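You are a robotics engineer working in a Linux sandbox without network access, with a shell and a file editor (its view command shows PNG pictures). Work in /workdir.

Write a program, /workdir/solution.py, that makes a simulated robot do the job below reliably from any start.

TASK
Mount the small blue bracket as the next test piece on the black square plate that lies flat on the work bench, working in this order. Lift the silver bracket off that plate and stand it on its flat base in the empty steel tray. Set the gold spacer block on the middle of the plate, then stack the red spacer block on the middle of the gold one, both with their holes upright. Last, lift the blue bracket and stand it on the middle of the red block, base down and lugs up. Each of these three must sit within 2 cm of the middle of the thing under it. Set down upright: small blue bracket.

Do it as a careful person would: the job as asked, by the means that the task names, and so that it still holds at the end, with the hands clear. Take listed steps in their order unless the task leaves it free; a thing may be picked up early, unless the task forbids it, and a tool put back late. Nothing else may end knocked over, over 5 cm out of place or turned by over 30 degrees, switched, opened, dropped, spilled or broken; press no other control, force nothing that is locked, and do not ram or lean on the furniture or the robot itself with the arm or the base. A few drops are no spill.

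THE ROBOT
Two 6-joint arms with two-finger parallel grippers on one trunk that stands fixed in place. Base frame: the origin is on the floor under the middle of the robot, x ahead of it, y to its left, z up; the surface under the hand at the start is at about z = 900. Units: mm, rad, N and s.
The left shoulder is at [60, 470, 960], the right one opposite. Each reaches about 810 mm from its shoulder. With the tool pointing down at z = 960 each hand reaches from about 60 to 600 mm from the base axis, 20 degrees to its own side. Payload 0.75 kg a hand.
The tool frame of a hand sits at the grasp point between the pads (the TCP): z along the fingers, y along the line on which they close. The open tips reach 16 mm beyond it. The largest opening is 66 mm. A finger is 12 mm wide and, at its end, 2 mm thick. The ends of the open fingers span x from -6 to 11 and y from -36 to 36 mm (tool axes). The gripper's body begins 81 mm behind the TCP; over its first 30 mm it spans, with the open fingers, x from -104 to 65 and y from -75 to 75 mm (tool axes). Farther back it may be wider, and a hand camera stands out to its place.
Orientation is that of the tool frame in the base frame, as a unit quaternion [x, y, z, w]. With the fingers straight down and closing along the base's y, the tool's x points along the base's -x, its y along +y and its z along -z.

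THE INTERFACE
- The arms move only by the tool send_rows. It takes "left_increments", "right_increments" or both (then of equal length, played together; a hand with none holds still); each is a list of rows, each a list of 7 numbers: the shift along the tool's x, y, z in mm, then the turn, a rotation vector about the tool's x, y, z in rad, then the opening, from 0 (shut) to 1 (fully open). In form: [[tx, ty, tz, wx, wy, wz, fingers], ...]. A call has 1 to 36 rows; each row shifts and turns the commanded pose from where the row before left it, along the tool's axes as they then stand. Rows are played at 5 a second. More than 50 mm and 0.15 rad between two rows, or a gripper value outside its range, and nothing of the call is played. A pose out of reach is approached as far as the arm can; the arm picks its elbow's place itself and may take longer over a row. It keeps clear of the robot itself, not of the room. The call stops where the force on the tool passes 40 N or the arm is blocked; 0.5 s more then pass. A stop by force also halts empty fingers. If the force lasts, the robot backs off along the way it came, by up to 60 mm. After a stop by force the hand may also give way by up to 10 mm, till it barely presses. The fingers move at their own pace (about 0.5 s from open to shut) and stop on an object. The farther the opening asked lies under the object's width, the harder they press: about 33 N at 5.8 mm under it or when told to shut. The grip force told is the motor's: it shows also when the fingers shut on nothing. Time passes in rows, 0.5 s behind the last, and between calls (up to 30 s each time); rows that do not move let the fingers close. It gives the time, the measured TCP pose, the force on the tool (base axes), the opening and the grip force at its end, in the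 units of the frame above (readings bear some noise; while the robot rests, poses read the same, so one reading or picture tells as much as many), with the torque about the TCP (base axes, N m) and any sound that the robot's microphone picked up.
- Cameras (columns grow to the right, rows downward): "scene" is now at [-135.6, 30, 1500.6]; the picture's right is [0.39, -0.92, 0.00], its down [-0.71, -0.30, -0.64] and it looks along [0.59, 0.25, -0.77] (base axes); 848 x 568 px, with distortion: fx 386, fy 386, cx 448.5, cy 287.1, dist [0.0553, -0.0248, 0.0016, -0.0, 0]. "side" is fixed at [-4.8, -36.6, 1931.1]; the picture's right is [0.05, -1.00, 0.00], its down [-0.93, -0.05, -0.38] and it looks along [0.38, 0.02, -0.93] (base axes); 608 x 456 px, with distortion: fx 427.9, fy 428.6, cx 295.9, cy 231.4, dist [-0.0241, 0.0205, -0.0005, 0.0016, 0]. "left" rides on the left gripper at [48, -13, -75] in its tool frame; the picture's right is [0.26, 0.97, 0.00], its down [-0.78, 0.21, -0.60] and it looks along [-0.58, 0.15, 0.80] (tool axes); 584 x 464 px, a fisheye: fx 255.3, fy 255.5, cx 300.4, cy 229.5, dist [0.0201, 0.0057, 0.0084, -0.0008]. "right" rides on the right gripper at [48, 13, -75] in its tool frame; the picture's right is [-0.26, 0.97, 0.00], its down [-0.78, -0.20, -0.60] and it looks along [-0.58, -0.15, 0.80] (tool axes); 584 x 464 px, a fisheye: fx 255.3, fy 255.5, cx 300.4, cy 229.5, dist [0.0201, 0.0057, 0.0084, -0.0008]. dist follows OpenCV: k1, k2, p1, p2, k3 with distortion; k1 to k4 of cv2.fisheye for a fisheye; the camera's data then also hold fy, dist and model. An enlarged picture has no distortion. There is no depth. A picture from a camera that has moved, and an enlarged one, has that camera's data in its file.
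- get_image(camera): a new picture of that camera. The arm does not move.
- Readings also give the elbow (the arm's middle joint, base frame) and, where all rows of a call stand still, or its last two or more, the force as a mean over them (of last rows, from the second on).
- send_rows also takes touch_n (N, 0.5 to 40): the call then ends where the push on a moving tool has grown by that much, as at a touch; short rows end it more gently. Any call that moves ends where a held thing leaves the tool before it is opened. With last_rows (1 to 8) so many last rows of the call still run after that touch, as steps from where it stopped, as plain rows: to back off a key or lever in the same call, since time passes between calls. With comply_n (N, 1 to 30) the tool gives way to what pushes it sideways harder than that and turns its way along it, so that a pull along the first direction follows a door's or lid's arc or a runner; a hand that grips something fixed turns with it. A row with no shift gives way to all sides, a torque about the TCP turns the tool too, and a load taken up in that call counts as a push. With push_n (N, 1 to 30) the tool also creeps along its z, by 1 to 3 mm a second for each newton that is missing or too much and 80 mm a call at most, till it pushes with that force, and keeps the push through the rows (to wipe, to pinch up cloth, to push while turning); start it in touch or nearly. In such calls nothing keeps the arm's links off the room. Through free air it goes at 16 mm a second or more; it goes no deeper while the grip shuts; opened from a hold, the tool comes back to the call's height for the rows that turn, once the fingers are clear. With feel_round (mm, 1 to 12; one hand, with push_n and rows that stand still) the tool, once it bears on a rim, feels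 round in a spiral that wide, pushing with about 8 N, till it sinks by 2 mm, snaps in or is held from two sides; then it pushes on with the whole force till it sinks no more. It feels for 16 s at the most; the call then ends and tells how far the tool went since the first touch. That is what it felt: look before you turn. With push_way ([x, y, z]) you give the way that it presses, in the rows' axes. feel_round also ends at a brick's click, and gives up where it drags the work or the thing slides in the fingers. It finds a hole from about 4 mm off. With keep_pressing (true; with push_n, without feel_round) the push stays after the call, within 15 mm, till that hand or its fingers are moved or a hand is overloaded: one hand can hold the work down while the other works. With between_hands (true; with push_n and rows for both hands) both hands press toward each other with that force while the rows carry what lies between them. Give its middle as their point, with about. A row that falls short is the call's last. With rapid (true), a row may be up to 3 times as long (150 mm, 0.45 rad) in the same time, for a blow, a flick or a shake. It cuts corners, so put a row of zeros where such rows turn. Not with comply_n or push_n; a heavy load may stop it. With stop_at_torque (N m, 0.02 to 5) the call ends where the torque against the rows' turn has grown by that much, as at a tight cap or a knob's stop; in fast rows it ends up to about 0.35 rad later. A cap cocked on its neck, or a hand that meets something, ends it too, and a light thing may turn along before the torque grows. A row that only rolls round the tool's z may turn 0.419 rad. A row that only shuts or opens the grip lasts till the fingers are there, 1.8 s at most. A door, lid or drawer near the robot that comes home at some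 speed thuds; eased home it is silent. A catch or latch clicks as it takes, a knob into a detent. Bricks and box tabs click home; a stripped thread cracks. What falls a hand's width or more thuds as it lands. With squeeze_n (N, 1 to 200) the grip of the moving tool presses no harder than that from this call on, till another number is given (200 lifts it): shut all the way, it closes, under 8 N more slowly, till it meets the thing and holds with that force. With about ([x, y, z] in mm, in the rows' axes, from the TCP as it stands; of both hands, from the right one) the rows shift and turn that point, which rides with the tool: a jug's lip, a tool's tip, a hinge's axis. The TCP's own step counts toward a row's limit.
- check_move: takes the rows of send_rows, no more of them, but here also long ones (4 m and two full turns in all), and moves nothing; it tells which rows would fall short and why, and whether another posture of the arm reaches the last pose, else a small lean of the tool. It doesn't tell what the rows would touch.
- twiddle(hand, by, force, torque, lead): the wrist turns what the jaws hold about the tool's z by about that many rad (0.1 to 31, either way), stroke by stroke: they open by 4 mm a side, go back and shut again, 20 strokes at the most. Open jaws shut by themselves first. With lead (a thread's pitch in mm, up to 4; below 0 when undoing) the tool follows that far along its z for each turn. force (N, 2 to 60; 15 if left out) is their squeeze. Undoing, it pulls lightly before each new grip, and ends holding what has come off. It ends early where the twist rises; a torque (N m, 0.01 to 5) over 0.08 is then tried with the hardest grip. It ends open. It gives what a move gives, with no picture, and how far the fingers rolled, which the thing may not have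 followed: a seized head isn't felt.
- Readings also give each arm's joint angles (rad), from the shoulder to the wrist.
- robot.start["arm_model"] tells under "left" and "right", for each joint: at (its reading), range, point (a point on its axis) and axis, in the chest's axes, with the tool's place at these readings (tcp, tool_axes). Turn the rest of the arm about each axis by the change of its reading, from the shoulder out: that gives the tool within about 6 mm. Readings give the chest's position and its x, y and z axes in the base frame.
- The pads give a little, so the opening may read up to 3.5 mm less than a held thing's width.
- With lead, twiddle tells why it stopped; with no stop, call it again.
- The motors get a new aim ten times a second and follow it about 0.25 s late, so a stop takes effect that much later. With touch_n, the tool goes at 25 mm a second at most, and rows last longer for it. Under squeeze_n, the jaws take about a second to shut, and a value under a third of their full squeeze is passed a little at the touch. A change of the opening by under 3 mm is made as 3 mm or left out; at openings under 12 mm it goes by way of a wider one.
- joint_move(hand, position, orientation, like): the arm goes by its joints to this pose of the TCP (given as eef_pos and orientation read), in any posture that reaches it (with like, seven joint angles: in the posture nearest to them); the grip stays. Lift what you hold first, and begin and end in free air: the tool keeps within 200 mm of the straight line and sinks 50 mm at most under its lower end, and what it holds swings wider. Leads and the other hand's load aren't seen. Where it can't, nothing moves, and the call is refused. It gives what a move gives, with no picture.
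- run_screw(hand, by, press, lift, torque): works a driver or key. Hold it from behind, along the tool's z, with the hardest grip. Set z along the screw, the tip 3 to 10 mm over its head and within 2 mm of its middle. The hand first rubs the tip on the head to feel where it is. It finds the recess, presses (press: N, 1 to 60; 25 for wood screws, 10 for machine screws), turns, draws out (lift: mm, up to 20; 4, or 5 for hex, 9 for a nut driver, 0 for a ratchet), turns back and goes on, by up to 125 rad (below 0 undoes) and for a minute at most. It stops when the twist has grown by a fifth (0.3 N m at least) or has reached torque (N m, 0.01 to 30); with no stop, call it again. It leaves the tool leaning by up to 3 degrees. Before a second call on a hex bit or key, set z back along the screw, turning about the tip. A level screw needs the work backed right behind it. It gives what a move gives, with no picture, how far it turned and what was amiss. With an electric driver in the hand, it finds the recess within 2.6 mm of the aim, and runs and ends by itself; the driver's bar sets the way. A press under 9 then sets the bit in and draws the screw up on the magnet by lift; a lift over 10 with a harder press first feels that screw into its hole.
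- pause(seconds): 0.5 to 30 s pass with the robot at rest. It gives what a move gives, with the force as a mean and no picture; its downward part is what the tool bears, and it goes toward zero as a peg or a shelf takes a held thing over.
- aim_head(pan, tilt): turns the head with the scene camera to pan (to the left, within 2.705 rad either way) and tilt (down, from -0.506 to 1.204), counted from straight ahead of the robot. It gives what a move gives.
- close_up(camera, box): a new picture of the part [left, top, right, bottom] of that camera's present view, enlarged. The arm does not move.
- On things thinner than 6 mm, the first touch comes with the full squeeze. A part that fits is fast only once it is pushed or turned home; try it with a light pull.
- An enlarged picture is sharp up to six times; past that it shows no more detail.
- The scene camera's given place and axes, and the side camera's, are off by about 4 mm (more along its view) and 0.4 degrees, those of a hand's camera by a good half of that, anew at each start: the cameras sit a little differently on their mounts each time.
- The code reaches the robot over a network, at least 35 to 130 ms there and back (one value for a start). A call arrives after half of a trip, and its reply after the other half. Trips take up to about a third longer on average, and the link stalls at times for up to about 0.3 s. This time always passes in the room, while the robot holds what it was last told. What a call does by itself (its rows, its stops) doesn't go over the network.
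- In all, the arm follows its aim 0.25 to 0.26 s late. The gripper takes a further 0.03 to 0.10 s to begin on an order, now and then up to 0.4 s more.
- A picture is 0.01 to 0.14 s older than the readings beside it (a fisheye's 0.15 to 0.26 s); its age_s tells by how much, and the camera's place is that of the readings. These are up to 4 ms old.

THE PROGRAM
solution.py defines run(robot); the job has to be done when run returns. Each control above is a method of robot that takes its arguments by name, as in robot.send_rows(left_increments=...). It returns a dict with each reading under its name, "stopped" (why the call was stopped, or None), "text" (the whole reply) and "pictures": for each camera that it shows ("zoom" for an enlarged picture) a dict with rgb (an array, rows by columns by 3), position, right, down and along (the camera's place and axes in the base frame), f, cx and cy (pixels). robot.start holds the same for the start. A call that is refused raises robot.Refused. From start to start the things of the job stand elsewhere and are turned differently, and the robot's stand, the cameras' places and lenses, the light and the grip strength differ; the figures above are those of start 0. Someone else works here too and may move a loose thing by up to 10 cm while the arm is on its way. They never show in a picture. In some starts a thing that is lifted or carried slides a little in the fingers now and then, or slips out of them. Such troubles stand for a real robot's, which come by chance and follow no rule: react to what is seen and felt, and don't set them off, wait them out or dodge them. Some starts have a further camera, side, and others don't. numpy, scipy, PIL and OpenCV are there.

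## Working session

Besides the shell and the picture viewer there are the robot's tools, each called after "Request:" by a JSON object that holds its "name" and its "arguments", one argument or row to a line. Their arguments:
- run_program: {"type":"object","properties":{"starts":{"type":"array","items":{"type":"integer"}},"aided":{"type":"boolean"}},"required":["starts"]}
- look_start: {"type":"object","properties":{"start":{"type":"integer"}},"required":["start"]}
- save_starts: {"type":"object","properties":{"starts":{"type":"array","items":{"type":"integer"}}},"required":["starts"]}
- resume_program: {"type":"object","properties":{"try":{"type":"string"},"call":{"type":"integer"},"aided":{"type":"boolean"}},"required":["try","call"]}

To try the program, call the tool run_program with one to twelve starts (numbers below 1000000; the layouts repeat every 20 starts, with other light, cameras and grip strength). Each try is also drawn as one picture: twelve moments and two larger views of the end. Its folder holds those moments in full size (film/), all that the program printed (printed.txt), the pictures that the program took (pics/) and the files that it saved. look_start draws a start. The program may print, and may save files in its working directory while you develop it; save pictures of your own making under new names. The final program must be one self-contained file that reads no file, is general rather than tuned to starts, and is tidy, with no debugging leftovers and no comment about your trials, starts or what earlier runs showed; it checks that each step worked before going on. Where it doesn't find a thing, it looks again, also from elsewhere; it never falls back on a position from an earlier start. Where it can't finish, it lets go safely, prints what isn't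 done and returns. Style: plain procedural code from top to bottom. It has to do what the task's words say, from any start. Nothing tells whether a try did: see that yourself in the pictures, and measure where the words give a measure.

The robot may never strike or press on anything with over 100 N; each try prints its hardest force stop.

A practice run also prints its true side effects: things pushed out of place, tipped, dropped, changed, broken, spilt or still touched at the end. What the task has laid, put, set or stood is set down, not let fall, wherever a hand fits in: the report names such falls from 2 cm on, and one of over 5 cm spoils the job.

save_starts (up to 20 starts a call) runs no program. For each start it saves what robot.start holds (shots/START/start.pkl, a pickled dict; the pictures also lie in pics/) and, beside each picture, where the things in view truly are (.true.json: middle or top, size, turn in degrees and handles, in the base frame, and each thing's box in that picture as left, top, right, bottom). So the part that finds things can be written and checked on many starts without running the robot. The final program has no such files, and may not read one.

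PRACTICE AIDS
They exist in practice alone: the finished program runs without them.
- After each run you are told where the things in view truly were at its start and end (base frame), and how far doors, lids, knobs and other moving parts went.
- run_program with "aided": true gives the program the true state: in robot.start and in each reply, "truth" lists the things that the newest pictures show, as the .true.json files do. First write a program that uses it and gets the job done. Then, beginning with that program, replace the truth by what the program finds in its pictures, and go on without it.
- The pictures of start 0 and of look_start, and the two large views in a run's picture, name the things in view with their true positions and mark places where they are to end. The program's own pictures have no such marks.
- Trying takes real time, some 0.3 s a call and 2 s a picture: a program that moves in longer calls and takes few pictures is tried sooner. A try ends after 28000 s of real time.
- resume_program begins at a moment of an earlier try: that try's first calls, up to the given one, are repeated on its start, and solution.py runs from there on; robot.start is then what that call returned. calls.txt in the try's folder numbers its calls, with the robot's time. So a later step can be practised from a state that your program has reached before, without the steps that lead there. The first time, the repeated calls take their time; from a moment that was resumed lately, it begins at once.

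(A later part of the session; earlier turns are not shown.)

```bash
cd /workdir && cat act.py && cat wrapdbg.py && cat build.sh && cat dbg.py
```

```text
# ---------------------------------------------------------------- the arms

FULL_OPENING = 66.0
REACH = 0.965
STEPS = (("silver", "tray"), ("gold", "plate"), ("red", "gold"), ("blue", "red"))
TITLES = dict(silver="silver bracket", tray="steel tray", gold="gold block", plate="black plate",
              red="red block", blue="blue bracket")


def wrap(angle):
    return (angle + np.pi) % (2 * np.pi) - np.pi


def tool_axes(heading, lean, roll=0.0):
    """The tool's axes when its fingers lean from straight down toward a heading."""
    angles = np.stack(np.broadcast_arrays(heading, -np.asarray(lean), roll), -1)
    return (Rotation.from_euler("ZYX", angles.reshape(-1, 3)).as_matrix() @ DOWN).reshape(angles.shape[:-1] + (3, 3))


def bearing(arm, place):
    return np.arctan2(place[..., 1] - arm["shoulder"][1], place[..., 0] - arm["shoulder"][0])


def to_numbers(arm, frame):
    """A tool pose as place, heading, lean and roll; the heading runs on as the wrist turns."""
    heading, pitch, roll = Rotation.from_matrix(frame[:3, :3] @ DOWN).as_euler("ZYX")
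    ahead = bearing(arm, frame[:3, 3])
    return np.r_[frame[:3, 3], ahead + wrap(heading - ahead), -pitch, roll]


def to_pose(numbers):
    return pose(tool_axes(*numbers[3:]), numbers[:3])


def note(arm, reply):
    hand = arm["hand"]
    arm["read"] = pose(Rotation.from_quat(reply[hand + "_orientation"]).as_matrix(), reply[hand + "_eef_pos"])
    arm["width"] = reply[hand + "_gripper_width"]


def new_arm(robot, hand):
    model = robot.start["arm_model"][hand]
    shoulder, elbow, wrist = np.array(model["point"])[[1, 3, 5]]
    arm = dict(hand=hand, shoulder=robot.start["chest position"] + shoulder @ np.array(robot.start["chest axes"]),
               upper=np.linalg.norm(elbow - shoulder), fore=np.linalg.norm(wrist - elbow),
               tool=np.linalg.norm(model["tcp"] - wrist), error=np.zeros((2, 3)), doubt=DOUBT_FIRST,
               opening=FULL_OPENING, held=None, grip=None)
    note(arm, robot.start)
    arm["command"] = arm["read"]
    return arm


def corrected(arm, frame, sign=1):
    """From a pose as the motors read it to the true one, or back. The error turns with the arm's bearing."""
    shift, twist = sign * arm["error"] @ turn(bearing(arm, frame[:3, 3]) * UP).T
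    return pose(turn(twist) @ frame[:3, :3], frame[:3, 3] + shift)


def tool_pose(arm):
    return corrected(arm, arm["read"])


def wrist_offset(arm, axes, place):
    return place - arm["tool"] * axes[..., 2] - arm["shoulder"]


def within_reach(arm, numbers):
    """The pose, drawn toward the shoulder as far as needed for the arm to reach it."""
    offset = wrist_offset(arm, tool_axes(*numbers[3:]), numbers[:3])
    most = np.sqrt((0.98 * (arm["upper"] + arm["fore"])) ** 2 - offset[2] ** 2)
    return numbers - np.r_[unit(offset[:2]) * max(np.linalg.norm(offset[:2]) - most, 0), np.zeros(4)]


def strain(arm, axes, place):
    """How awkward tool poses are for the arm; infinite beyond its reach or its wrist's range."""
    offset = wrist_offset(arm, axes, place + 12 * UP)
    span = np.linalg.norm(offset, axis=-1)
    outward = unit(offset * [1, 1, 0])
    slope = np.arcsin(offset[..., 2] / span) - np.arccos(np.clip(
        (arm["fore"] ** 2 + span ** 2 - arm["upper"] ** 2) / (2 * arm["fore"] * span), -1, 1))
    forearm = np.cos(slope)[..., None] * outward + np.sin(slope)[..., None] * UP
    hinge = unit(np.cross(forearm, axes[..., 2]))
    bend, swivel, spin = (np.arccos(np.clip((a * b).sum(-1), -1, 1)) for a, b in (
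        (forearm, axes[..., 2]), (hinge, np.cross(UP, outward)), (hinge, axes[..., 1])))
    stretch = span / (arm["upper"] + arm["fore"])
    lean = np.arctan2(-axes[..., 2, 0], -axes[..., 2, 2])
    cost = ((np.maximum(stretch - 0.86, 0) / 0.05) ** 2 + (spin / 1.2) ** 2 + (swivel / 0.8) ** 2
            + (np.maximum(0.7 - bend, 0) / 0.2) ** 2 + ((lean - 0.25) / 0.28) ** 2)
    fine = (stretch < REACH) & (bend > 0.3) & (bend < 2.05) & (swivel < 1.4) & (spin < 2.75)
    return np.where(fine, cost, np.inf)


def play(robot, arm, path):
    """Moves through true poses, given as numbers. The command keeps its present lead over the soft joints."""
    lead = to_numbers(arm, arm["command"]) - to_numbers(arm, arm["read"])
    lead = np.clip(lead, -LEAD, LEAD)
    last = to_numbers(arm, arm["command"])
    poses = []
    for numbers in path:
        goal = to_numbers(arm, corrected(arm, to_pose(numbers), -1)) + lead
        count = int(max(np.linalg.norm(goal[:3] - last[:3]) / 32, np.abs(goal[3:] - last[3:]).sum() / 0.14)) + 1
        poses += [to_pose(n) for n in np.linspace(last, goal, count + 1)[1:]]
        last = goal
    poses.append(poses[-1])
    for start in range(0, len(poses), 36):
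        rows = []
        for frame in poses[start:start + 36]:
            step = np.linalg.inv(arm["command"]) @ frame
            rows.append(np.r_[step[:3, 3], turn_of(step[:3, :3]), arm["opening"] / FULL_OPENING].tolist())
            arm["command"] = frame
        reply = robot.send_rows(**{arm["hand"] + "_increments": rows})
        note(arm, reply)
        if reply["stopped"]:
            arm["command"] = arm["read"]
            raise Trouble(f"the {arm['hand']} arm was stopped: {reply['stopped']}")


def settle(robot, arm, goal, within=2.0, tries=5):
    """Moves to a true pose, making up for what the joints lag."""
    numbers = within_reach(arm, to_numbers(arm, goal))
    for _ in range(tries):
        play(robot, arm, [numbers])
        miss = np.abs(to_numbers(arm, tool_pose(arm)) - numbers)
        if miss[:3].max() < within and miss[3:].max() < 0.015 * within:
            return


def set_fingers(robot, arm, opening):
    arm["opening"] = opening
    note(arm, robot.send_rows(**{arm["hand"] + "_increments": [[0, 0, 0, 0, 0, 0, opening / FULL_OPENING]] * 2}))


# ---------------------------------------------------------------- keeping clear

def hand_points(opening):
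    """Points on the fingers and the gripper's body, in the tool's frame."""
    sections = ((16, -6, 11, 3), (6, -6, 13, 7), (-6, -7, 15, 11), (-20, -8, 19, 16), (-36, -9, 23, 24),
                (-44, -10, 27, 36), (-62, -10, 27, 38))
    fingers = [[x, side * (opening / 2 + y), z] for z, back, front, thick in sections
               for x in np.linspace(back, front, 3) for y in (0, thick) for side in (-1, 1)]
    return np.vstack([fingers, grid(np.linspace(-104, 65, 10), np.linspace(-75, 75, 9), [-81])])


def obstacles(things, leave_out):
    """Each solid part as an upright box: middle, axes and half sizes seen from above, and its top."""
    boxes = []
    for name in set(things) - {leave_out}:
        for solid in SHAPES[name]["solids"]:
            points = apply(things[name], solid)
            middle, size, angle = cv2.minAreaRect(points[:, :2].astype(np.float32))
            boxes.append((np.array(middle), turn(np.radians(angle) * UP)[:2, :2], np.array(size) / 2, points[:, 2].max()))
    return boxes


def beside(points, obstacle):
    middle, axes, half, _ = obstacle
    return np.linalg.norm(np.maximum(np.abs((points[..., :2] - middle) @ axes) - half, 0), axis=-1)


def crowding(points, boxes, room, floor):
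    """A cost for how near the points come to what stands higher than the floor; infinite where they would touch."""
    gap = min([np.maximum(beside(points, b), points[:, 2] - b[3]).min() for b in boxes if b[3] > floor + 2] + [20])
    low = points[points[:, 2] < BENCH + 18]
    on_clutter = len(low) > 0 and sample(room, map_cell(low)).min() < CELL
    if gap < 2.5 or points[:, 2].min() < floor - 1:
        return np.inf
    return (max(14 - gap, 0) / 3.5) ** 2 + 5 * on_clutter


def travel(robot, arm, things, goal, margin):
    """Rises, then crosses the bench to above the goal, passing over everything by the margin."""
    points = hand_points(max(arm["width"], arm["opening"]))
    if arm["held"]:
        points = np.vstack([points, apply(arm["grip"], SHAPES[arm["held"]]["edges"][::3, :3])])
    start, end = to_numbers(arm, tool_pose(arm)), to_numbers(arm, goal)
    count = int(max(np.linalg.norm(end[:3] - start[:3]) / 26, np.abs(end[3:] - start[3:]).sum() / 0.12)) + 2
    path = np.linspace(start, end, count)
    boxes = obstacles(things, arm["held"])
    for numbers in path:
        swept = apply(to_pose(within_reach(arm, numbers)), points)
        under = np.max([np.where(beside(swept, b) < 22, b[3], BENCH + CLUTTER) for b in boxes], axis=0)
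        needed = numbers[2] + (under + margin - swept[:, 2]).max()
        numbers[2] = needed if arm["held"] else max(needed, numbers[2])
    path[-1, 2] = max(path[-1, 2], end[2])
    steps = np.arange(count)
    path[:, 2] = (path[:, 2] - 14 * np.abs(steps[:, None] - steps)).max(1)
    if path[0, 2] > start[2] + 3:
        settle(robot, arm, to_pose(path[0]), 5, 3)
    play(robot, arm, [within_reach(arm, numbers) for numbers in path[1:]])
    arm["doubt"] = np.maximum(arm["doubt"], DOUBT_MOVED)


def park(robot, arm, things):
    """Takes the hand up and to its own side, out of the head camera's way."""
    goal = pose(DOWN, arm["shoulder"] + [240, 0, 170])
    if np.linalg.norm(arm["read"][:3, 3] - goal[:3, 3]) < 40:
        return
    here = to_numbers(arm, tool_pose(arm))
    if here[2] < BENCH + 150:
        settle(robot, arm, shifted(tool_pose(arm), 30 * UP), 8, 2)
        here[2] = BENCH + 160
        play(robot, arm, [within_reach(arm, here)])
    play(robot, arm, [to_numbers(arm, goal)])


# ---------------------------------------------------------------- looking with the hand's camera

def look(robot, arm, things, names):
    """Matches the hand's picture with the known things, which tells where the hand truly is and how it holds.

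    Gives the support of the named things together, and how much of them is in view."""
    pic = view(robot.get_image(camera=arm["hand"])["pictures"][arm["hand"]])
    tool, held = tool_pose(arm), arm["held"]
    pic["frame"] = tool @ np.linalg.inv(arm["read"]) @ pic["frame"]
    scene = dict(things, finger1=tool @ upright([0, arm["width"] / 2, 0]), finger2=tool @ upright([0, -arm["width"] / 2, 0]))
    maps = edge_maps(pic, 3)
    if held:
        scene[held] = tool @ arm["grip"]
        scene = match_held(pic, maps, scene, held, tool)
        arm["grip"] = np.linalg.inv(tool) @ scene[held]
    resting = [n for n in things if n != held]
    shift, twist = arm["doubt"]
    world = (resting, upright(tool[:3, 3]), [shift] * 3 + [twist] * 3)
    trials = [scene]
    if shift > DOUBT_NEAR[0]:
        edges = [np.concatenate(part) for part in zip(*[seen_edges(pic, n, scene) for n in names])]
        span = np.linspace(-2.5 * shift, 2.5 * shift, 21)
        shifts = grid(span, span, span[2::4])
        if len(edges[0]) > 30:
            scores = shift_scores(pic, maps, [e[::1 + len(e) // 150] for e in edges], shifts)
            best = shifts[(scores - 0.01 * ((shifts / shift) ** 2).sum(1)).argmax()]
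            moved = {**scene, **{n: shifted(scene[n], best) for n in resting}}
            trials.append(fit(pic, moved, [world], (8, 6, 4, 4), names))
    trials = [fit(pic, trial, [world], (10, 8, 6, 4, 3, 3)) for trial in trials]
    scene = max(trials, key=lambda t: sum(np.prod(support(pic, n, t)) for n in resting))
    anchor = next(n for n in resting if n != names[0])
    scene = fit(pic, scene, [(resting, world[1], np.array(world[2]) / 2),
                             (names[:1], upright(scene[names[0]][:3, 3]), [1, 1, 0, 0, 0, 0.03])], (4, 3, 3))
    shares, amounts = np.array([support(pic, n, scene) for n in names]).T
    share = shares @ amounts / max(amounts.sum(), 1e-9)
    if share > MATCHED:
        back = things[anchor] @ np.linalg.inv(scene[anchor])
        things[names[0]] = back @ scene[names[0]]
        true = back @ tool
        error = np.array([true[:3, 3] - arm["read"][:3, 3], turn_of(true[:3, :3] @ arm["read"][:3, :3].T)])
        arm["error"], arm["doubt"] = error @ turn(bearing(arm, arm["read"][:3, 3]) * UP), DOUBT_NEAR
    return share, amounts.sum()


def match_held(pic, maps, scene, name, tool):
    """Finds how the thing sits between the pads; it can slide along them and swing about them."""
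    shifts = grid(np.arange(-16, 17, 2.0), [-2, 0, 2], np.arange(-16, 17, 2.0)) @ tool[:3, :3].T
    trials = []
    for swing in np.arange(-0.4, 0.41, 0.1):
        frame = pose(turn(swing * tool[:3, 1]) @ scene[name][:3, :3], scene[name][:3, 3])
        scores = shift_scores(pic, maps, [e[::2] for e in seen_edges(pic, name, {**scene, name: frame})], shifts)
        trials.append((scores.max(), shifted(frame, shifts[scores.argmax()])))
    frames = [scene[name]] + [f for _, f in sorted(trials, key=lambda t: -t[0])[:2]]
    fits = [fit(pic, {**scene, name: f}, [([name], pose(tool[:3, :3], f[:3, 3]), [3, 2, 3, 0.015, 0.08, 0.015])],
                (10, 8, 6, 4, 4, 3)) for f in frames]
    shares = np.array([support(pic, name, f)[0] for f in fits])
    return fits[(shares + [0.04, 0, 0]).argmax()]


# ---------------------------------------------------------------- planning

HEADINGS = np.radians(np.arange(-180, 180, 10))
LEANS = np.radians(np.arange(-45, 51, 5))


def tool_place(name, axes, middle, bottom):
    """Where the tool must be to have the thing's middle between its pads and its tips just off the ground."""
    tips = np.maximum(*[-(axes @ [x, 0, 16])[..., 2] for x in (-6, 11)])
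    place = middle - axes @ [2.5, 0, 7]
    place[..., 2] = bottom + tips + (5 if name in ("gold", "red") else 9)
    return place


def grasps(name, frame):
    """Ways to take the thing by two flat sides: tool pose, width there, and the lean at which it will stand upright."""
    size = SHAPES[name]["size"]
    ups = [frame[:3, 2], -frame[:3, 2]] if name in ("gold", "red") else [frame[:3, 2]]
    for k, side in ((0, 1), (0, -1), (1, 1), (1, -1)):
        across = side * frame[:3, k]
        if size[k] > 50 or abs(across[2]) > 0.4:
            continue
        heading = np.arctan2(-across[0], across[1])
        for lean in LEANS:
            axes = tool_axes(heading, lean, np.arcsin(across[2]))
            tool = pose(axes, tool_place(name, axes, frame[:3, 3], corners(name, frame)[:, 2].min()))
            for up in ups:
                standing = np.arctan2(-up @ axes[:, 0], -up @ axes[:, 2])
                if LEANS[0] - 0.02 < standing < LEANS[-1] + 0.02:
                    yield tool, size[k], int(np.abs(LEANS - standing).argmin())


def strain_table(arm, name, spots):
    """The strain of standing the thing at each spot, for each heading and lean."""
    axes = tool_axes(HEADINGS[:, None], LEANS)[None].repeat(len(spots), 0)
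    spots = np.array(spots).reshape(-1, 1, 1, 3)
    places = tool_place(name, axes, spots, spots[..., 2])
    return strain(arm, axes, places), axes, places


def best_set_down(job, name, table, lean, opening, extra):
    """The cheapest spot and heading with room for the hand: cost, spot's index and heading."""
    costs, axes, places = table
    costs = costs[..., lean] + extra
    boxes = obstacles(job["things"], name)
    best = (np.inf, None, None)
    for index in np.argsort(costs, axis=None)[:150]:
        i, j = np.unravel_index(index, costs.shape)
        if costs[i, j] >= best[0]:
            break
        tool = pose(axes[i, j, lean], places[i, j, lean])
        points = apply(tool, hand_points(opening))
        floor = points[:42, 2].min() - (5 if name in ("gold", "red") else 9)
        best = min(best, (costs[i, j] + crowding(points, boxes, job["room"], floor), i, HEADINGS[j]), key=lambda b: b[0])
    return best


def goal_spots(things, under):
    """Where a thing may stand on this one, each with a cost."""
    frame = things[under]
    offsets = grid(np.arange(-45, 46, 15.0), [-8.0, 0, 8], [0]) if under == "tray" else np.zeros((1, 3))
    spots = apply(frame, offsets)
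    spots[:, 2] = surface(under, frame)
    return spots, ((offsets / [30, 8, 1]) ** 2).sum(1)


def free_spots(job, name):
    """Places on the bare bench with room for the thing and a hand."""
    spots = MAP[::6, ::6][job["room"][::6, ::6] > 45] - 10 * UP
    spots = spots[np.abs(spots[:, 1]) < 400]
    for other, frame in job["things"].items():
        if other != name:
            spots = spots[np.array([not lies_over(s, other, frame, -55) for s in spots], bool)]
    return spots


def plan(job, name, under):
    """Chooses hand, grasp and set-down. What no one hand can bring all the way is passed on by way of the bench."""
    things, arms = job["things"], job["arms"]
    frame, boxes = things[name], obstacles(things, name)
    floor = corners(name, frame)[:, 2].min()
    halts = free_spots(job, name)
    at_halts = {hand: strain_table(arm, name, halts) for hand, arm in arms.items()}
    onward = np.zeros((len(halts), len(HEADINGS)))
    direct = {}
    if under:
        spots, spot_costs = goal_spots(things, under)
        for hand, arm in arms.items():
            table = strain_table(arm, name, spots)
            direct[hand] = [best_set_down(job, name, table, k, min(SHAPES[name]["size"][1] + 24, FULL_OPENING), spot_costs[:, None]) for k in range(len(LEANS))]
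        onward = np.min([(at_halts[h][0] + [d[0] for d in direct[h]]).min(2) for h in arms], axis=0)
        quarters = range(4) if name in ("gold", "red") else (0, 2)
        onward = RELAY_COST + np.min([np.roll(onward, q * len(HEADINGS) // 4, 1) for q in quarters], axis=0)
    onward = onward + np.linalg.norm(halts - frame[:3, 3], axis=1)[:, None] / 200
    best = dict(cost=np.inf)
    for hand, arm in arms.items():
        for tool, width, lean in grasps(name, frame):
            cost = strain(arm, tool[:3, :3], tool[:3, 3])
            if cost >= best["cost"]:
                continue
            options = []
            for gap, narrow in ((13, 0), (8, 2)):
                points = hand_points(width + 2 * gap)
                swept = np.vstack([apply(tool, points - [0, 0, back]) for back in (0, 15, 30)])
                options.append((narrow + crowding(swept, boxes, job["room"], floor), width + 2 * gap))
            cost, opening = cost + min(options)[0], min(options)[1]
            choice = dict(hand=hand, grip=np.linalg.inv(tool) @ frame, width=width, opening=opening)
            if under and cost + direct[hand][lean][0] < best["cost"]:
                rest, i, heading = direct[hand][lean]
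                best = dict(choice, cost=cost + rest, under=under, spot=spots[i], heading=heading)
            if cost + onward.min(initial=np.inf) < best["cost"]:
                rest, i, heading = best_set_down(job, name, at_halts[hand], lean, opening, onward)
                if cost + rest < best["cost"]:
                    best = dict(choice, cost=cost + rest, under=None, spot=halts[i], heading=heading)
    if best["cost"] == np.inf:
        raise Trouble(f"no hand can take the {TITLES[name]} to its place")
    return best


# ---------------------------------------------------------------- taking and setting down

def check_hold(arm, width):
    if abs(arm["width"] - width + 1) > 4.5:
        raise Trouble(f"the {TITLES[arm['held']]} is not between the pads")


def take(robot, arm, things, name, way):
    """Closes in on the thing, looking again at each stage, and grips it."""
    def grasp(back):
        return things[name] @ np.linalg.inv(way["grip"]) @ upright([0, 0, -back])

    def confirm():
        if look(robot, arm, things, [name])[0] < MATCHED:
            raise Trouble(f"the {TITLES[name]} is not where it was seen")

    arm["opening"] = way["opening"]
    travel(robot, arm, things, shifted(grasp(55), 30 * UP), 45)
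    confirm()
    settle(robot, arm, grasp(48), 4, 3)
    confirm()
    settle(robot, arm, grasp(12), 3, 3)
    confirm()
    settle(robot, arm, grasp(0), 1.5, 4)
    confirm()
    miss = (np.linalg.inv(tool_pose(arm)) @ grasp(0))[:3, 3]
    if np.linalg.norm(miss) > 7:
        raise Trouble(f"the hand does not get to the {TITLES[name]}")
    set_fingers(robot, arm, 0)
    grip = np.linalg.inv(tool_pose(arm)) @ things[name]
    k = np.abs(grip[1, :3]).argmax()
    arm["held"] = name
    arm["grip"] = pose(turn(np.cross(grip[:3, k] * np.sign(grip[1, k]), [0, 1, 0])) @ grip[:3, :3], grip[:3, 3] * [1, 0, 1])
    check_hold(arm, way["width"])


def standing_pose(arm, spot, heading):
    """The tool's pose that stands the held thing upright on the spot."""
    name, grip = arm["held"], arm["grip"]
    up = grip[:3, 2] * (1 if name in ("silver", "blue") else -np.sign(grip[2, 2]))
    axes = tool_axes(heading, np.arctan2(-up[0], -up[2]), np.arcsin(up[1]))
    return pose(axes, spot + SHAPES[name]["size"][2] / 2 * UP - axes @ grip[:3, 3])


def set_down(robot, arm, things, way):
    """Carries the held thing over its spot, lines it up by sight, lowers it till it bears, and lets go."""
    name, under = arm["held"], way["under"]
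    marks = [n for n in ("red", "gold", "plate") if n != name and under and under != "tray"
             and lies_over(way["spot"], n, things[n])] or [under] * bool(under) or [n for n in things if n != name]
    offset = way["spot"] - things[under][:3, 3] if under else None

    def goal(height):
        spot = things[under][:3, 3] + offset if under else way["spot"]
        return standing_pose(arm, spot + height * UP, way["heading"])

    def confirm():
        check_hold(arm, way["width"])
        share, amount = look(robot, arm, things, marks)
        if under and amount > 10 and share < MATCHED:
            raise Trouble(f"the {TITLES[under]} is not where it was seen")

    travel(robot, arm, things, goal(18), 16)
    confirm()
    settle(robot, arm, goal(18), 4, 2)
    confirm()
    settle(robot, arm, goal(7), 2, 4)
    confirm()
    lower(robot, arm, goal(0))
    set_fingers(robot, arm, way["opening"])
    things[name] = tool_pose(arm) @ arm["grip"]
    arm["held"] = None


def lower(robot, arm, goal):
    """Goes down to the pose and a little on, until what is under the thing holds the soft arm back."""
    numbers = to_numbers(arm, goal)
    pressed = 0.0
    for _ in range(7):
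        before = tool_pose(arm)[2, 3]
        step = np.clip(before - numbers[2] + 2, 3, 10)
        play(robot, arm, [np.r_[numbers[:2], before - step, numbers[3:]]])
        after = tool_pose(arm)[2, 3]
        pressed = pressed + step - (before - after) if after < numbers[2] + 3 else 0.0
        if pressed > 5:
            return


# ---------------------------------------------------------------- the job

def in_place(things, name, under):
    frame, base = things[name], things[under]
    stands = frame[2, 2] if name in ("silver", "blue") else abs(frame[2, 2])
    rests = abs(corners(name, frame)[:, 2].min() - surface(under, base)) < 2
    if under == "tray":
        return stands > 0.99 and rests and all(lies_over(p, under, base) for p in corners(name, frame))
    return stands > 0.99 and rests and np.linalg.norm((frame - base)[:2, 3]) < 10


def run(robot):
    job = dict(things={}, arms={hand: new_arm(robot, hand) for hand in ("left", "right")})
    robot.aim_head(pan=0.0, tilt=0.85)
    for _ in range(14):
        try:
            for arm in job["arms"].values():
                park(robot, arm, job["things"])
            job["things"], job["room"] = survey(robot, job["things"])
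            things = job["things"]
            if len(things) < len(TITLES):
                print("missing", set(TITLES) - set(things))
                return
            left = [(name, under) for name, under in STEPS if not in_place(things, name, under)]
            if not left:
                print("Done: the silver bracket stands in the tray, and the blue one on the stack.")
                return
            name, under = left[0]
            way = plan(job, name, under)
            arm = job["arms"][way["hand"]]
            take(robot, arm, things, name, way)
            set_down(robot, arm, things, way)
        except Trouble as trouble:
            print(trouble)
            for arm in job["arms"].values():
                if arm["held"]:
                    if arm["width"] > 15:
                        return
                    set_fingers(robot, arm, FULL_OPENING)
                    arm["held"] = None


# ======== debug wrapper
import time, pickle, traceback
_run = run
_L = open('log.txt','w')
def P(*a): print(*a,file=_L,flush=True)
_S = dict(t=0,truth=None,k=0,recs=[])
np.set_printoptions(precision=1,suppress=True,linewidth=220)
class _R:
    def __init__(s,r): s._r=r; s.start=r.start; s.Refused=r.Refused; s.n=0
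    def __getattr__(s,n):
        f=getattr(s._r,n)
        def g(**kw):
            r=f(**kw); s.n+=1; _S['n']=s.n
            if 't' in r: _S['t']=r['t']; _S['reply']=r
            if 'truth' in r: _S['truth']=r['truth']
            if r.get('pictures'): _S['pic']=list(r['pictures'].values())[0]
            if n=='send_rows':
                h='left' if 'left_increments' in kw else 'right'
                extra=[l for l in r['text'].split('\n') if not l.startswith(('t:','left_','right_','chest','head','left joints','right joints'))]
                if r['stopped'] or extra: P('   !!',r['stopped'],extra)
            return r
        return g
def _wrap(name,after):
    f=globals()[name]
    def g(*a,**k):
        t=time.process_time(); r=f(*a,**k); after(r,a,time.process_time()-t); return r
    globals()[name]=g
def _n(arm,T): 
    v=to_numbers(arm,T); return np.r_[v[:3],np.degrees(v[3:])]
def _tr(): 
    return [(t['name'][:6],t['centre'],t['yaw'],t['tilt']) for t in (_S['truth'] or []) if t['name'] in ('plain bracket','small blue bracket','spacer block','black test plate','steel parts tray')]
def _a_play(r,a,dt):
    arm=a[1]; rep=_S['reply']
    P(f"  #{_S['n']} t{_S['t']:.0f} play {arm['hand'][0]} n{len(a[2])} goal",_n(arm,to_pose(a[2][-1])),'miss',_n(arm,tool_pose(arm))-_n(arm,to_pose(a[2][-1])),'lead',(arm['command']-arm['read'])[:3,3],'F',np.array(rep[arm['hand']+'_force']),'w',arm['width'])
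_wrap('play',_a_play)
def _a_survey(r,a,dt):
    P(f"#{_S['n']} t{_S['t']:.0f} SURVEY cpu {dt:.1f}",{n:(np.round(f[:3,3]).astype(int).tolist(),int(np.degrees(np.arctan2(f[1,0],f[0,0]))),int(np.degrees(np.arccos(np.clip(f[2,2],-1,1))))) for n,f in r[0].items()})
    if _S['truth']: P('   truth',_tr())
_wrap('survey',_a_survey)
def _a_rest(th,a,dt):
    found=a[0]
    ims=[cv2.resize(draw(p,th),(636,428)) for n,(f,p) in found.items()]
    ims+=[ims[0]*0]*(6-len(ims))
    cv2.imwrite(f"d{_S['n']:03d}_survey.jpg",np.vstack([np.hstack(ims[:3]),np.hstack(ims[3:])]))
    P('   sup',{n:round(support(p,n,th)[0],2) for n,(f,p) in found.items()},'dz',{n:round(float(f[2,3]-th[n][2,3])) for n,(f,p) in found.items()})
_wrap('bring_to_rest',_a_rest)
def _a_plan(r,a,dt):
    arm=a[0]['arms'][r['hand']]
    P(f"PLAN {a[1]}->{a[2]} cpu {dt:.1f}",{k:(np.round(v,1) if not isinstance(v,(str,type(None))) else v) for k,v in r.items() if k!='grip'},'pick',_n(arm,a[0]['things'][a[1]]@np.linalg.inv(r['grip'])))
_wrap('plan',_a_plan)
_sup=support
def support(pic,n,th):
    _S['last']=(pic,th); return _sup(pic,n,th)
_look=look
def look(robot,arm,things,names,*x):
    import copy
    pre=dict(arm=copy.deepcopy(arm),things=copy.deepcopy(things),names=names,x=x)
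    t=time.process_time(); r=_look(robot,arm,things,names,*x); dt=time.process_time()-t
    pic,sc=_S['last']
    pre.update(pic={k:v for k,v in _S['pic'].items() if k!='rgb'},jpg=cv2.imencode('.png',_S['pic']['rgb'])[1],n=_S['n'],truth=_S['truth'])
    _S['recs'].append(pre)
    cv2.imwrite(f"d{_S['n']:03d}_look.jpg",draw(pic,sc,1.5))
    g=''
    if arm['held']:
        G=arm['grip']; g=f"grip {G[:3,3]} up {np.degrees(np.arctan2(-G[0,2],-G[2,2])):.1f} {np.degrees(np.arcsin(G[1,2])):.1f} bottom {corners(arm['held'],tool_pose(arm)@G)[:,2].min():.1f}"
    P(f" #{_S['n']} look {names} -> {np.round(r,2).tolist()} cpu {dt:.1f} err",arm['error'][0],np.degrees(arm['error'][1]),{n[:2]:'%.2f/%.0f'%_sup(pic,n,sc) for n in things if _sup(pic,n,sc)[1]>0},'d',things[names[0]][:3,3]-pre['things'][names[0]][:3,3],g)
    return r
def _a_fing(r,a,dt):
    P(f"  #{_S['n']} fingers {a[2]} -> {a[1]['width']}", 'tool',_n(a[1],tool_pose(a[1])))
    if _S['truth']: P('   truth',_tr())
_wrap('set_fingers',_a_fing)
_print=print
def print(*a,**k):
    if 'file' not in k: _print('SAYS',*a,file=_L)
    _print(*a,**k)
def run(robot):
    try: _run(_R(robot))
    except Exception:
        P(traceback.format_exc()); raise
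    finally:
        P('END t',_S['t']); pickle.dump(_S['recs'],open('looks.pkl','wb'))
#!/bin/bash
cd /workdir; cat vis.py act.py > core.py
if [ "$1" = final ]; then cp core.py solution.py; else (cat core.py; echo; grep -v '^from vis' dbg.py; cat wrapdbg.py) > solution.py; fi
import cv2,numpy as np
from vis import *
def truth_things(truth,ref=None):
    out={};blocks=[]
    for t in truth:
        n={'plain bracket':'silver','small blue bracket':'blue','black test plate':'plate','steel parts tray':'tray','spacer block':'block'}.get(t['name'])
        if t['name']=='parts tray': out.setdefault('tray',pose(turn(UP*np.radians(t['yaw'])),np.array(t['top'])+[0,0,8]))
        if not n: continue
        c=np.array(t['centre'],float); c[2]=np.mean(t['foot_top_z'])
        P=pose(turn(UP*np.radians(t['yaw'])),c)
        if n=='block': blocks.append(P)
        else: out[n]=P
    if len(blocks)==2:
        blocks.sort(key=lambda P:P[1,3]); out['gold'],out['red']=blocks
    return out
def draw(pic,things,scale=1,names=None):
    im=cv2.resize(pic['rgb'][...,::-1],None,fx=scale,fy=scale,interpolation=cv2.INTER_CUBIC).copy()
    if pic.get('hidden') is not None:
        cs,_=cv2.findContours(cv2.resize((pic['hidden']>0).astype(np.uint8),im.shape[1::-1]),cv2.RETR_LIST,cv2.CHAIN_APPROX_NONE); cv2.drawContours(im,cs,-1,(255,255,0),1)
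    for n in names or things:
        if n.startswith('finger'): continue
        p,nr,w=seen_edges(pic,n,things)
        if len(p)==0: continue
        for u,v in (project(pic,p)+.5)*scale-.5: cv2.circle(im,(int(round(u*8)),int(round(v*8))),6,(255,0,255),-1,cv2.LINE_AA,3)
    return im
```

Request:
{"name": "run_program", "arguments": {
  "starts": [0,1],
  "aided": true
}}

```text
start 0: the program ran to its end; ended at 162 s after 165 calls; force stops 0; side effects: none; picture: runs/006_start0/film.png
truly, at the start (base frame, mm): plain bracket middle [470.0, 166.0, 924.0], turned -90.0 degrees; parts tray top [473.0, -15.0, 903.0], turned 178.0 degrees; spacer block middle [342.0, 169.0, 912.0], turned 127.0 degrees; black test plate middle [470.0, 166.0, 902.0], turned -90.0 degrees; spacer block middle [372.0, 279.0, 912.0], turned 160.0 degrees; small blue bracket middle [479.0, 241.0, 919.0], turned 0.0 degrees; hex key middle [562.0, -404.0, 902.0], turned -87.0 degrees; hose offcut middle [565.0, 206.0, 905.0], turned -90.0 degrees; pusher middle [625.0, 213.0, 921.0], slid to 0.0 (shut 0.0, open 112.0); spanner middle [572.0, -244.0, 904.0], turned -93.0 degrees; lift platen middle [735.0, -359.0, 1181.0], slid to 100.0 (shut 0.0, open 100.0)
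truly, at the end (base frame, mm): plain bracket middle [445.0, -16.0, 923.0], turned -50.0 degrees; parts tray top [473.0, -15.0, 903.0], turned 178.0 degrees; spacer block middle [470.0, 165.0, 917.0], turned 130.0 degrees; black test plate middle [470.0, 166.0, 902.0], turned -89.0 degrees; spacer block middle [470.0, 166.0, 942.0], turned 139.0 degrees; small blue bracket middle [471.0, 166.0, 974.0], turned -40.0 degrees; hex key middle [562.0, -404.0, 902.0], turned -87.0 degrees; spanner middle [572.0, -244.0, 904.0], turned -93.0 degrees; hose offcut middle [565.0, 206.0, 905.0], turned -90.0 degrees; lift platen middle [735.0, -359.0, 1181.0], slid to 100.0 (shut 0.0, open 100.0)
truly, parts that move: pusher slides from 0 (shut) to 112 (open) mm: 0 at the start, 0 to 0 on the way, 0 at the end; lift platen slides from 0 (shut) to 100 (open) mm: 100 at the start, 100 to 100 on the way, 100 at the end; clamp jaw slides from 0 (shut) to 58 (open) mm: 0 at the start, 0 to 0 on the way, 0 at the end
Done: the silver bracket stands in the tray, and the blue one on the stack.

start 1: the program ran to its end; ended at 41 s after 39 calls; force stops 1, the hardest at 40 N; side effects: bracket is still touched; picture: runs/006_start1/film.png
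truly, at the start (base frame, mm): plain bracket middle [420.0, -122.0, 924.0], turned -90.0 degrees; parts tray top [315.0, -343.0, 903.0], turned 147.0 degrees; spacer block middle [314.0, -174.0, 912.0], turned -82.0 degrees; black test plate middle [420.0, -122.0, 902.0], turned -90.0 degrees; spacer block middle [372.0, 30.0, 912.0], turned 161.0 degrees; small blue bracket middle [454.0, 145.0, 919.0], turned 0.0 degrees; steel parts tray middle [315.0, -343.0, 911.0], turned 147.0 degrees; hose offcut middle [515.0, -82.0, 905.0], turned -90.0 degrees; pusher middle [575.0, 163.0, 921.0], slid to 0.0 (shut 0.0, open 112.0)
truly, at the end (base frame, mm): plain bracket middle [318.0, -340.0, 923.0], turned -149.0 degrees; parts tray top [315.0, -343.0, 903.0], turned 147.0 degrees; spacer block middle [314.0, -174.0, 912.0], turned -82.0 degrees; black test plate middle [420.0, -122.0, 902.0], turned -90.0 degrees; spacer block middle [372.0, 30.0, 912.0], turned 161.0 degrees; small blue bracket middle [454.0, 145.0, 919.0], turned 0.0 degrees; steel parts tray middle [315.0, -343.0, 911.0], turned 147.0 degrees; spanner middle [522.0, -532.0, 904.0], turned -93.0 degrees; hose offcut middle [515.0, -82.0, 905.0], turned -90.0 degrees; air start button middle [666.0, -498.0, 938.0], slid to -0.0 (shut 0.0, open 3.0); air vent button middle [666.0, -538.0, 938.0], slid to -0.0 (shut 0.0, open 3.0); hex key middle [512.0, -692.0, 902.0], turned -87.0 degrees
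truly, parts that move: pusher slides from 0 (shut) to 112 (open) mm: 0 at the start, 0 to 0 on the way, 0 at the end; lift platen slides from 0 (shut) to 100 (open) mm: 100 at the start, 100 to 100 on the way, 100 at the end; air start button slides from 0 (shut) to 3 (open) mm: -0 at the start, -0 to -0 on the way, -0 at the end; air vent button slides from 0 (shut) to 3 (open) mm: -0 at the start, -0 to -0 on the way, -0 at the end; clamp jaw slides from 0 (shut) to 58 (open) mm: 0 at the start, 0 to 0 on the way, 0 at the end
the right arm was stopped: stopped in row 2 (right hand): the force on the tool passed its limit at 40 N (the readings are from after the stop); the commanded pose is now the measured one
```

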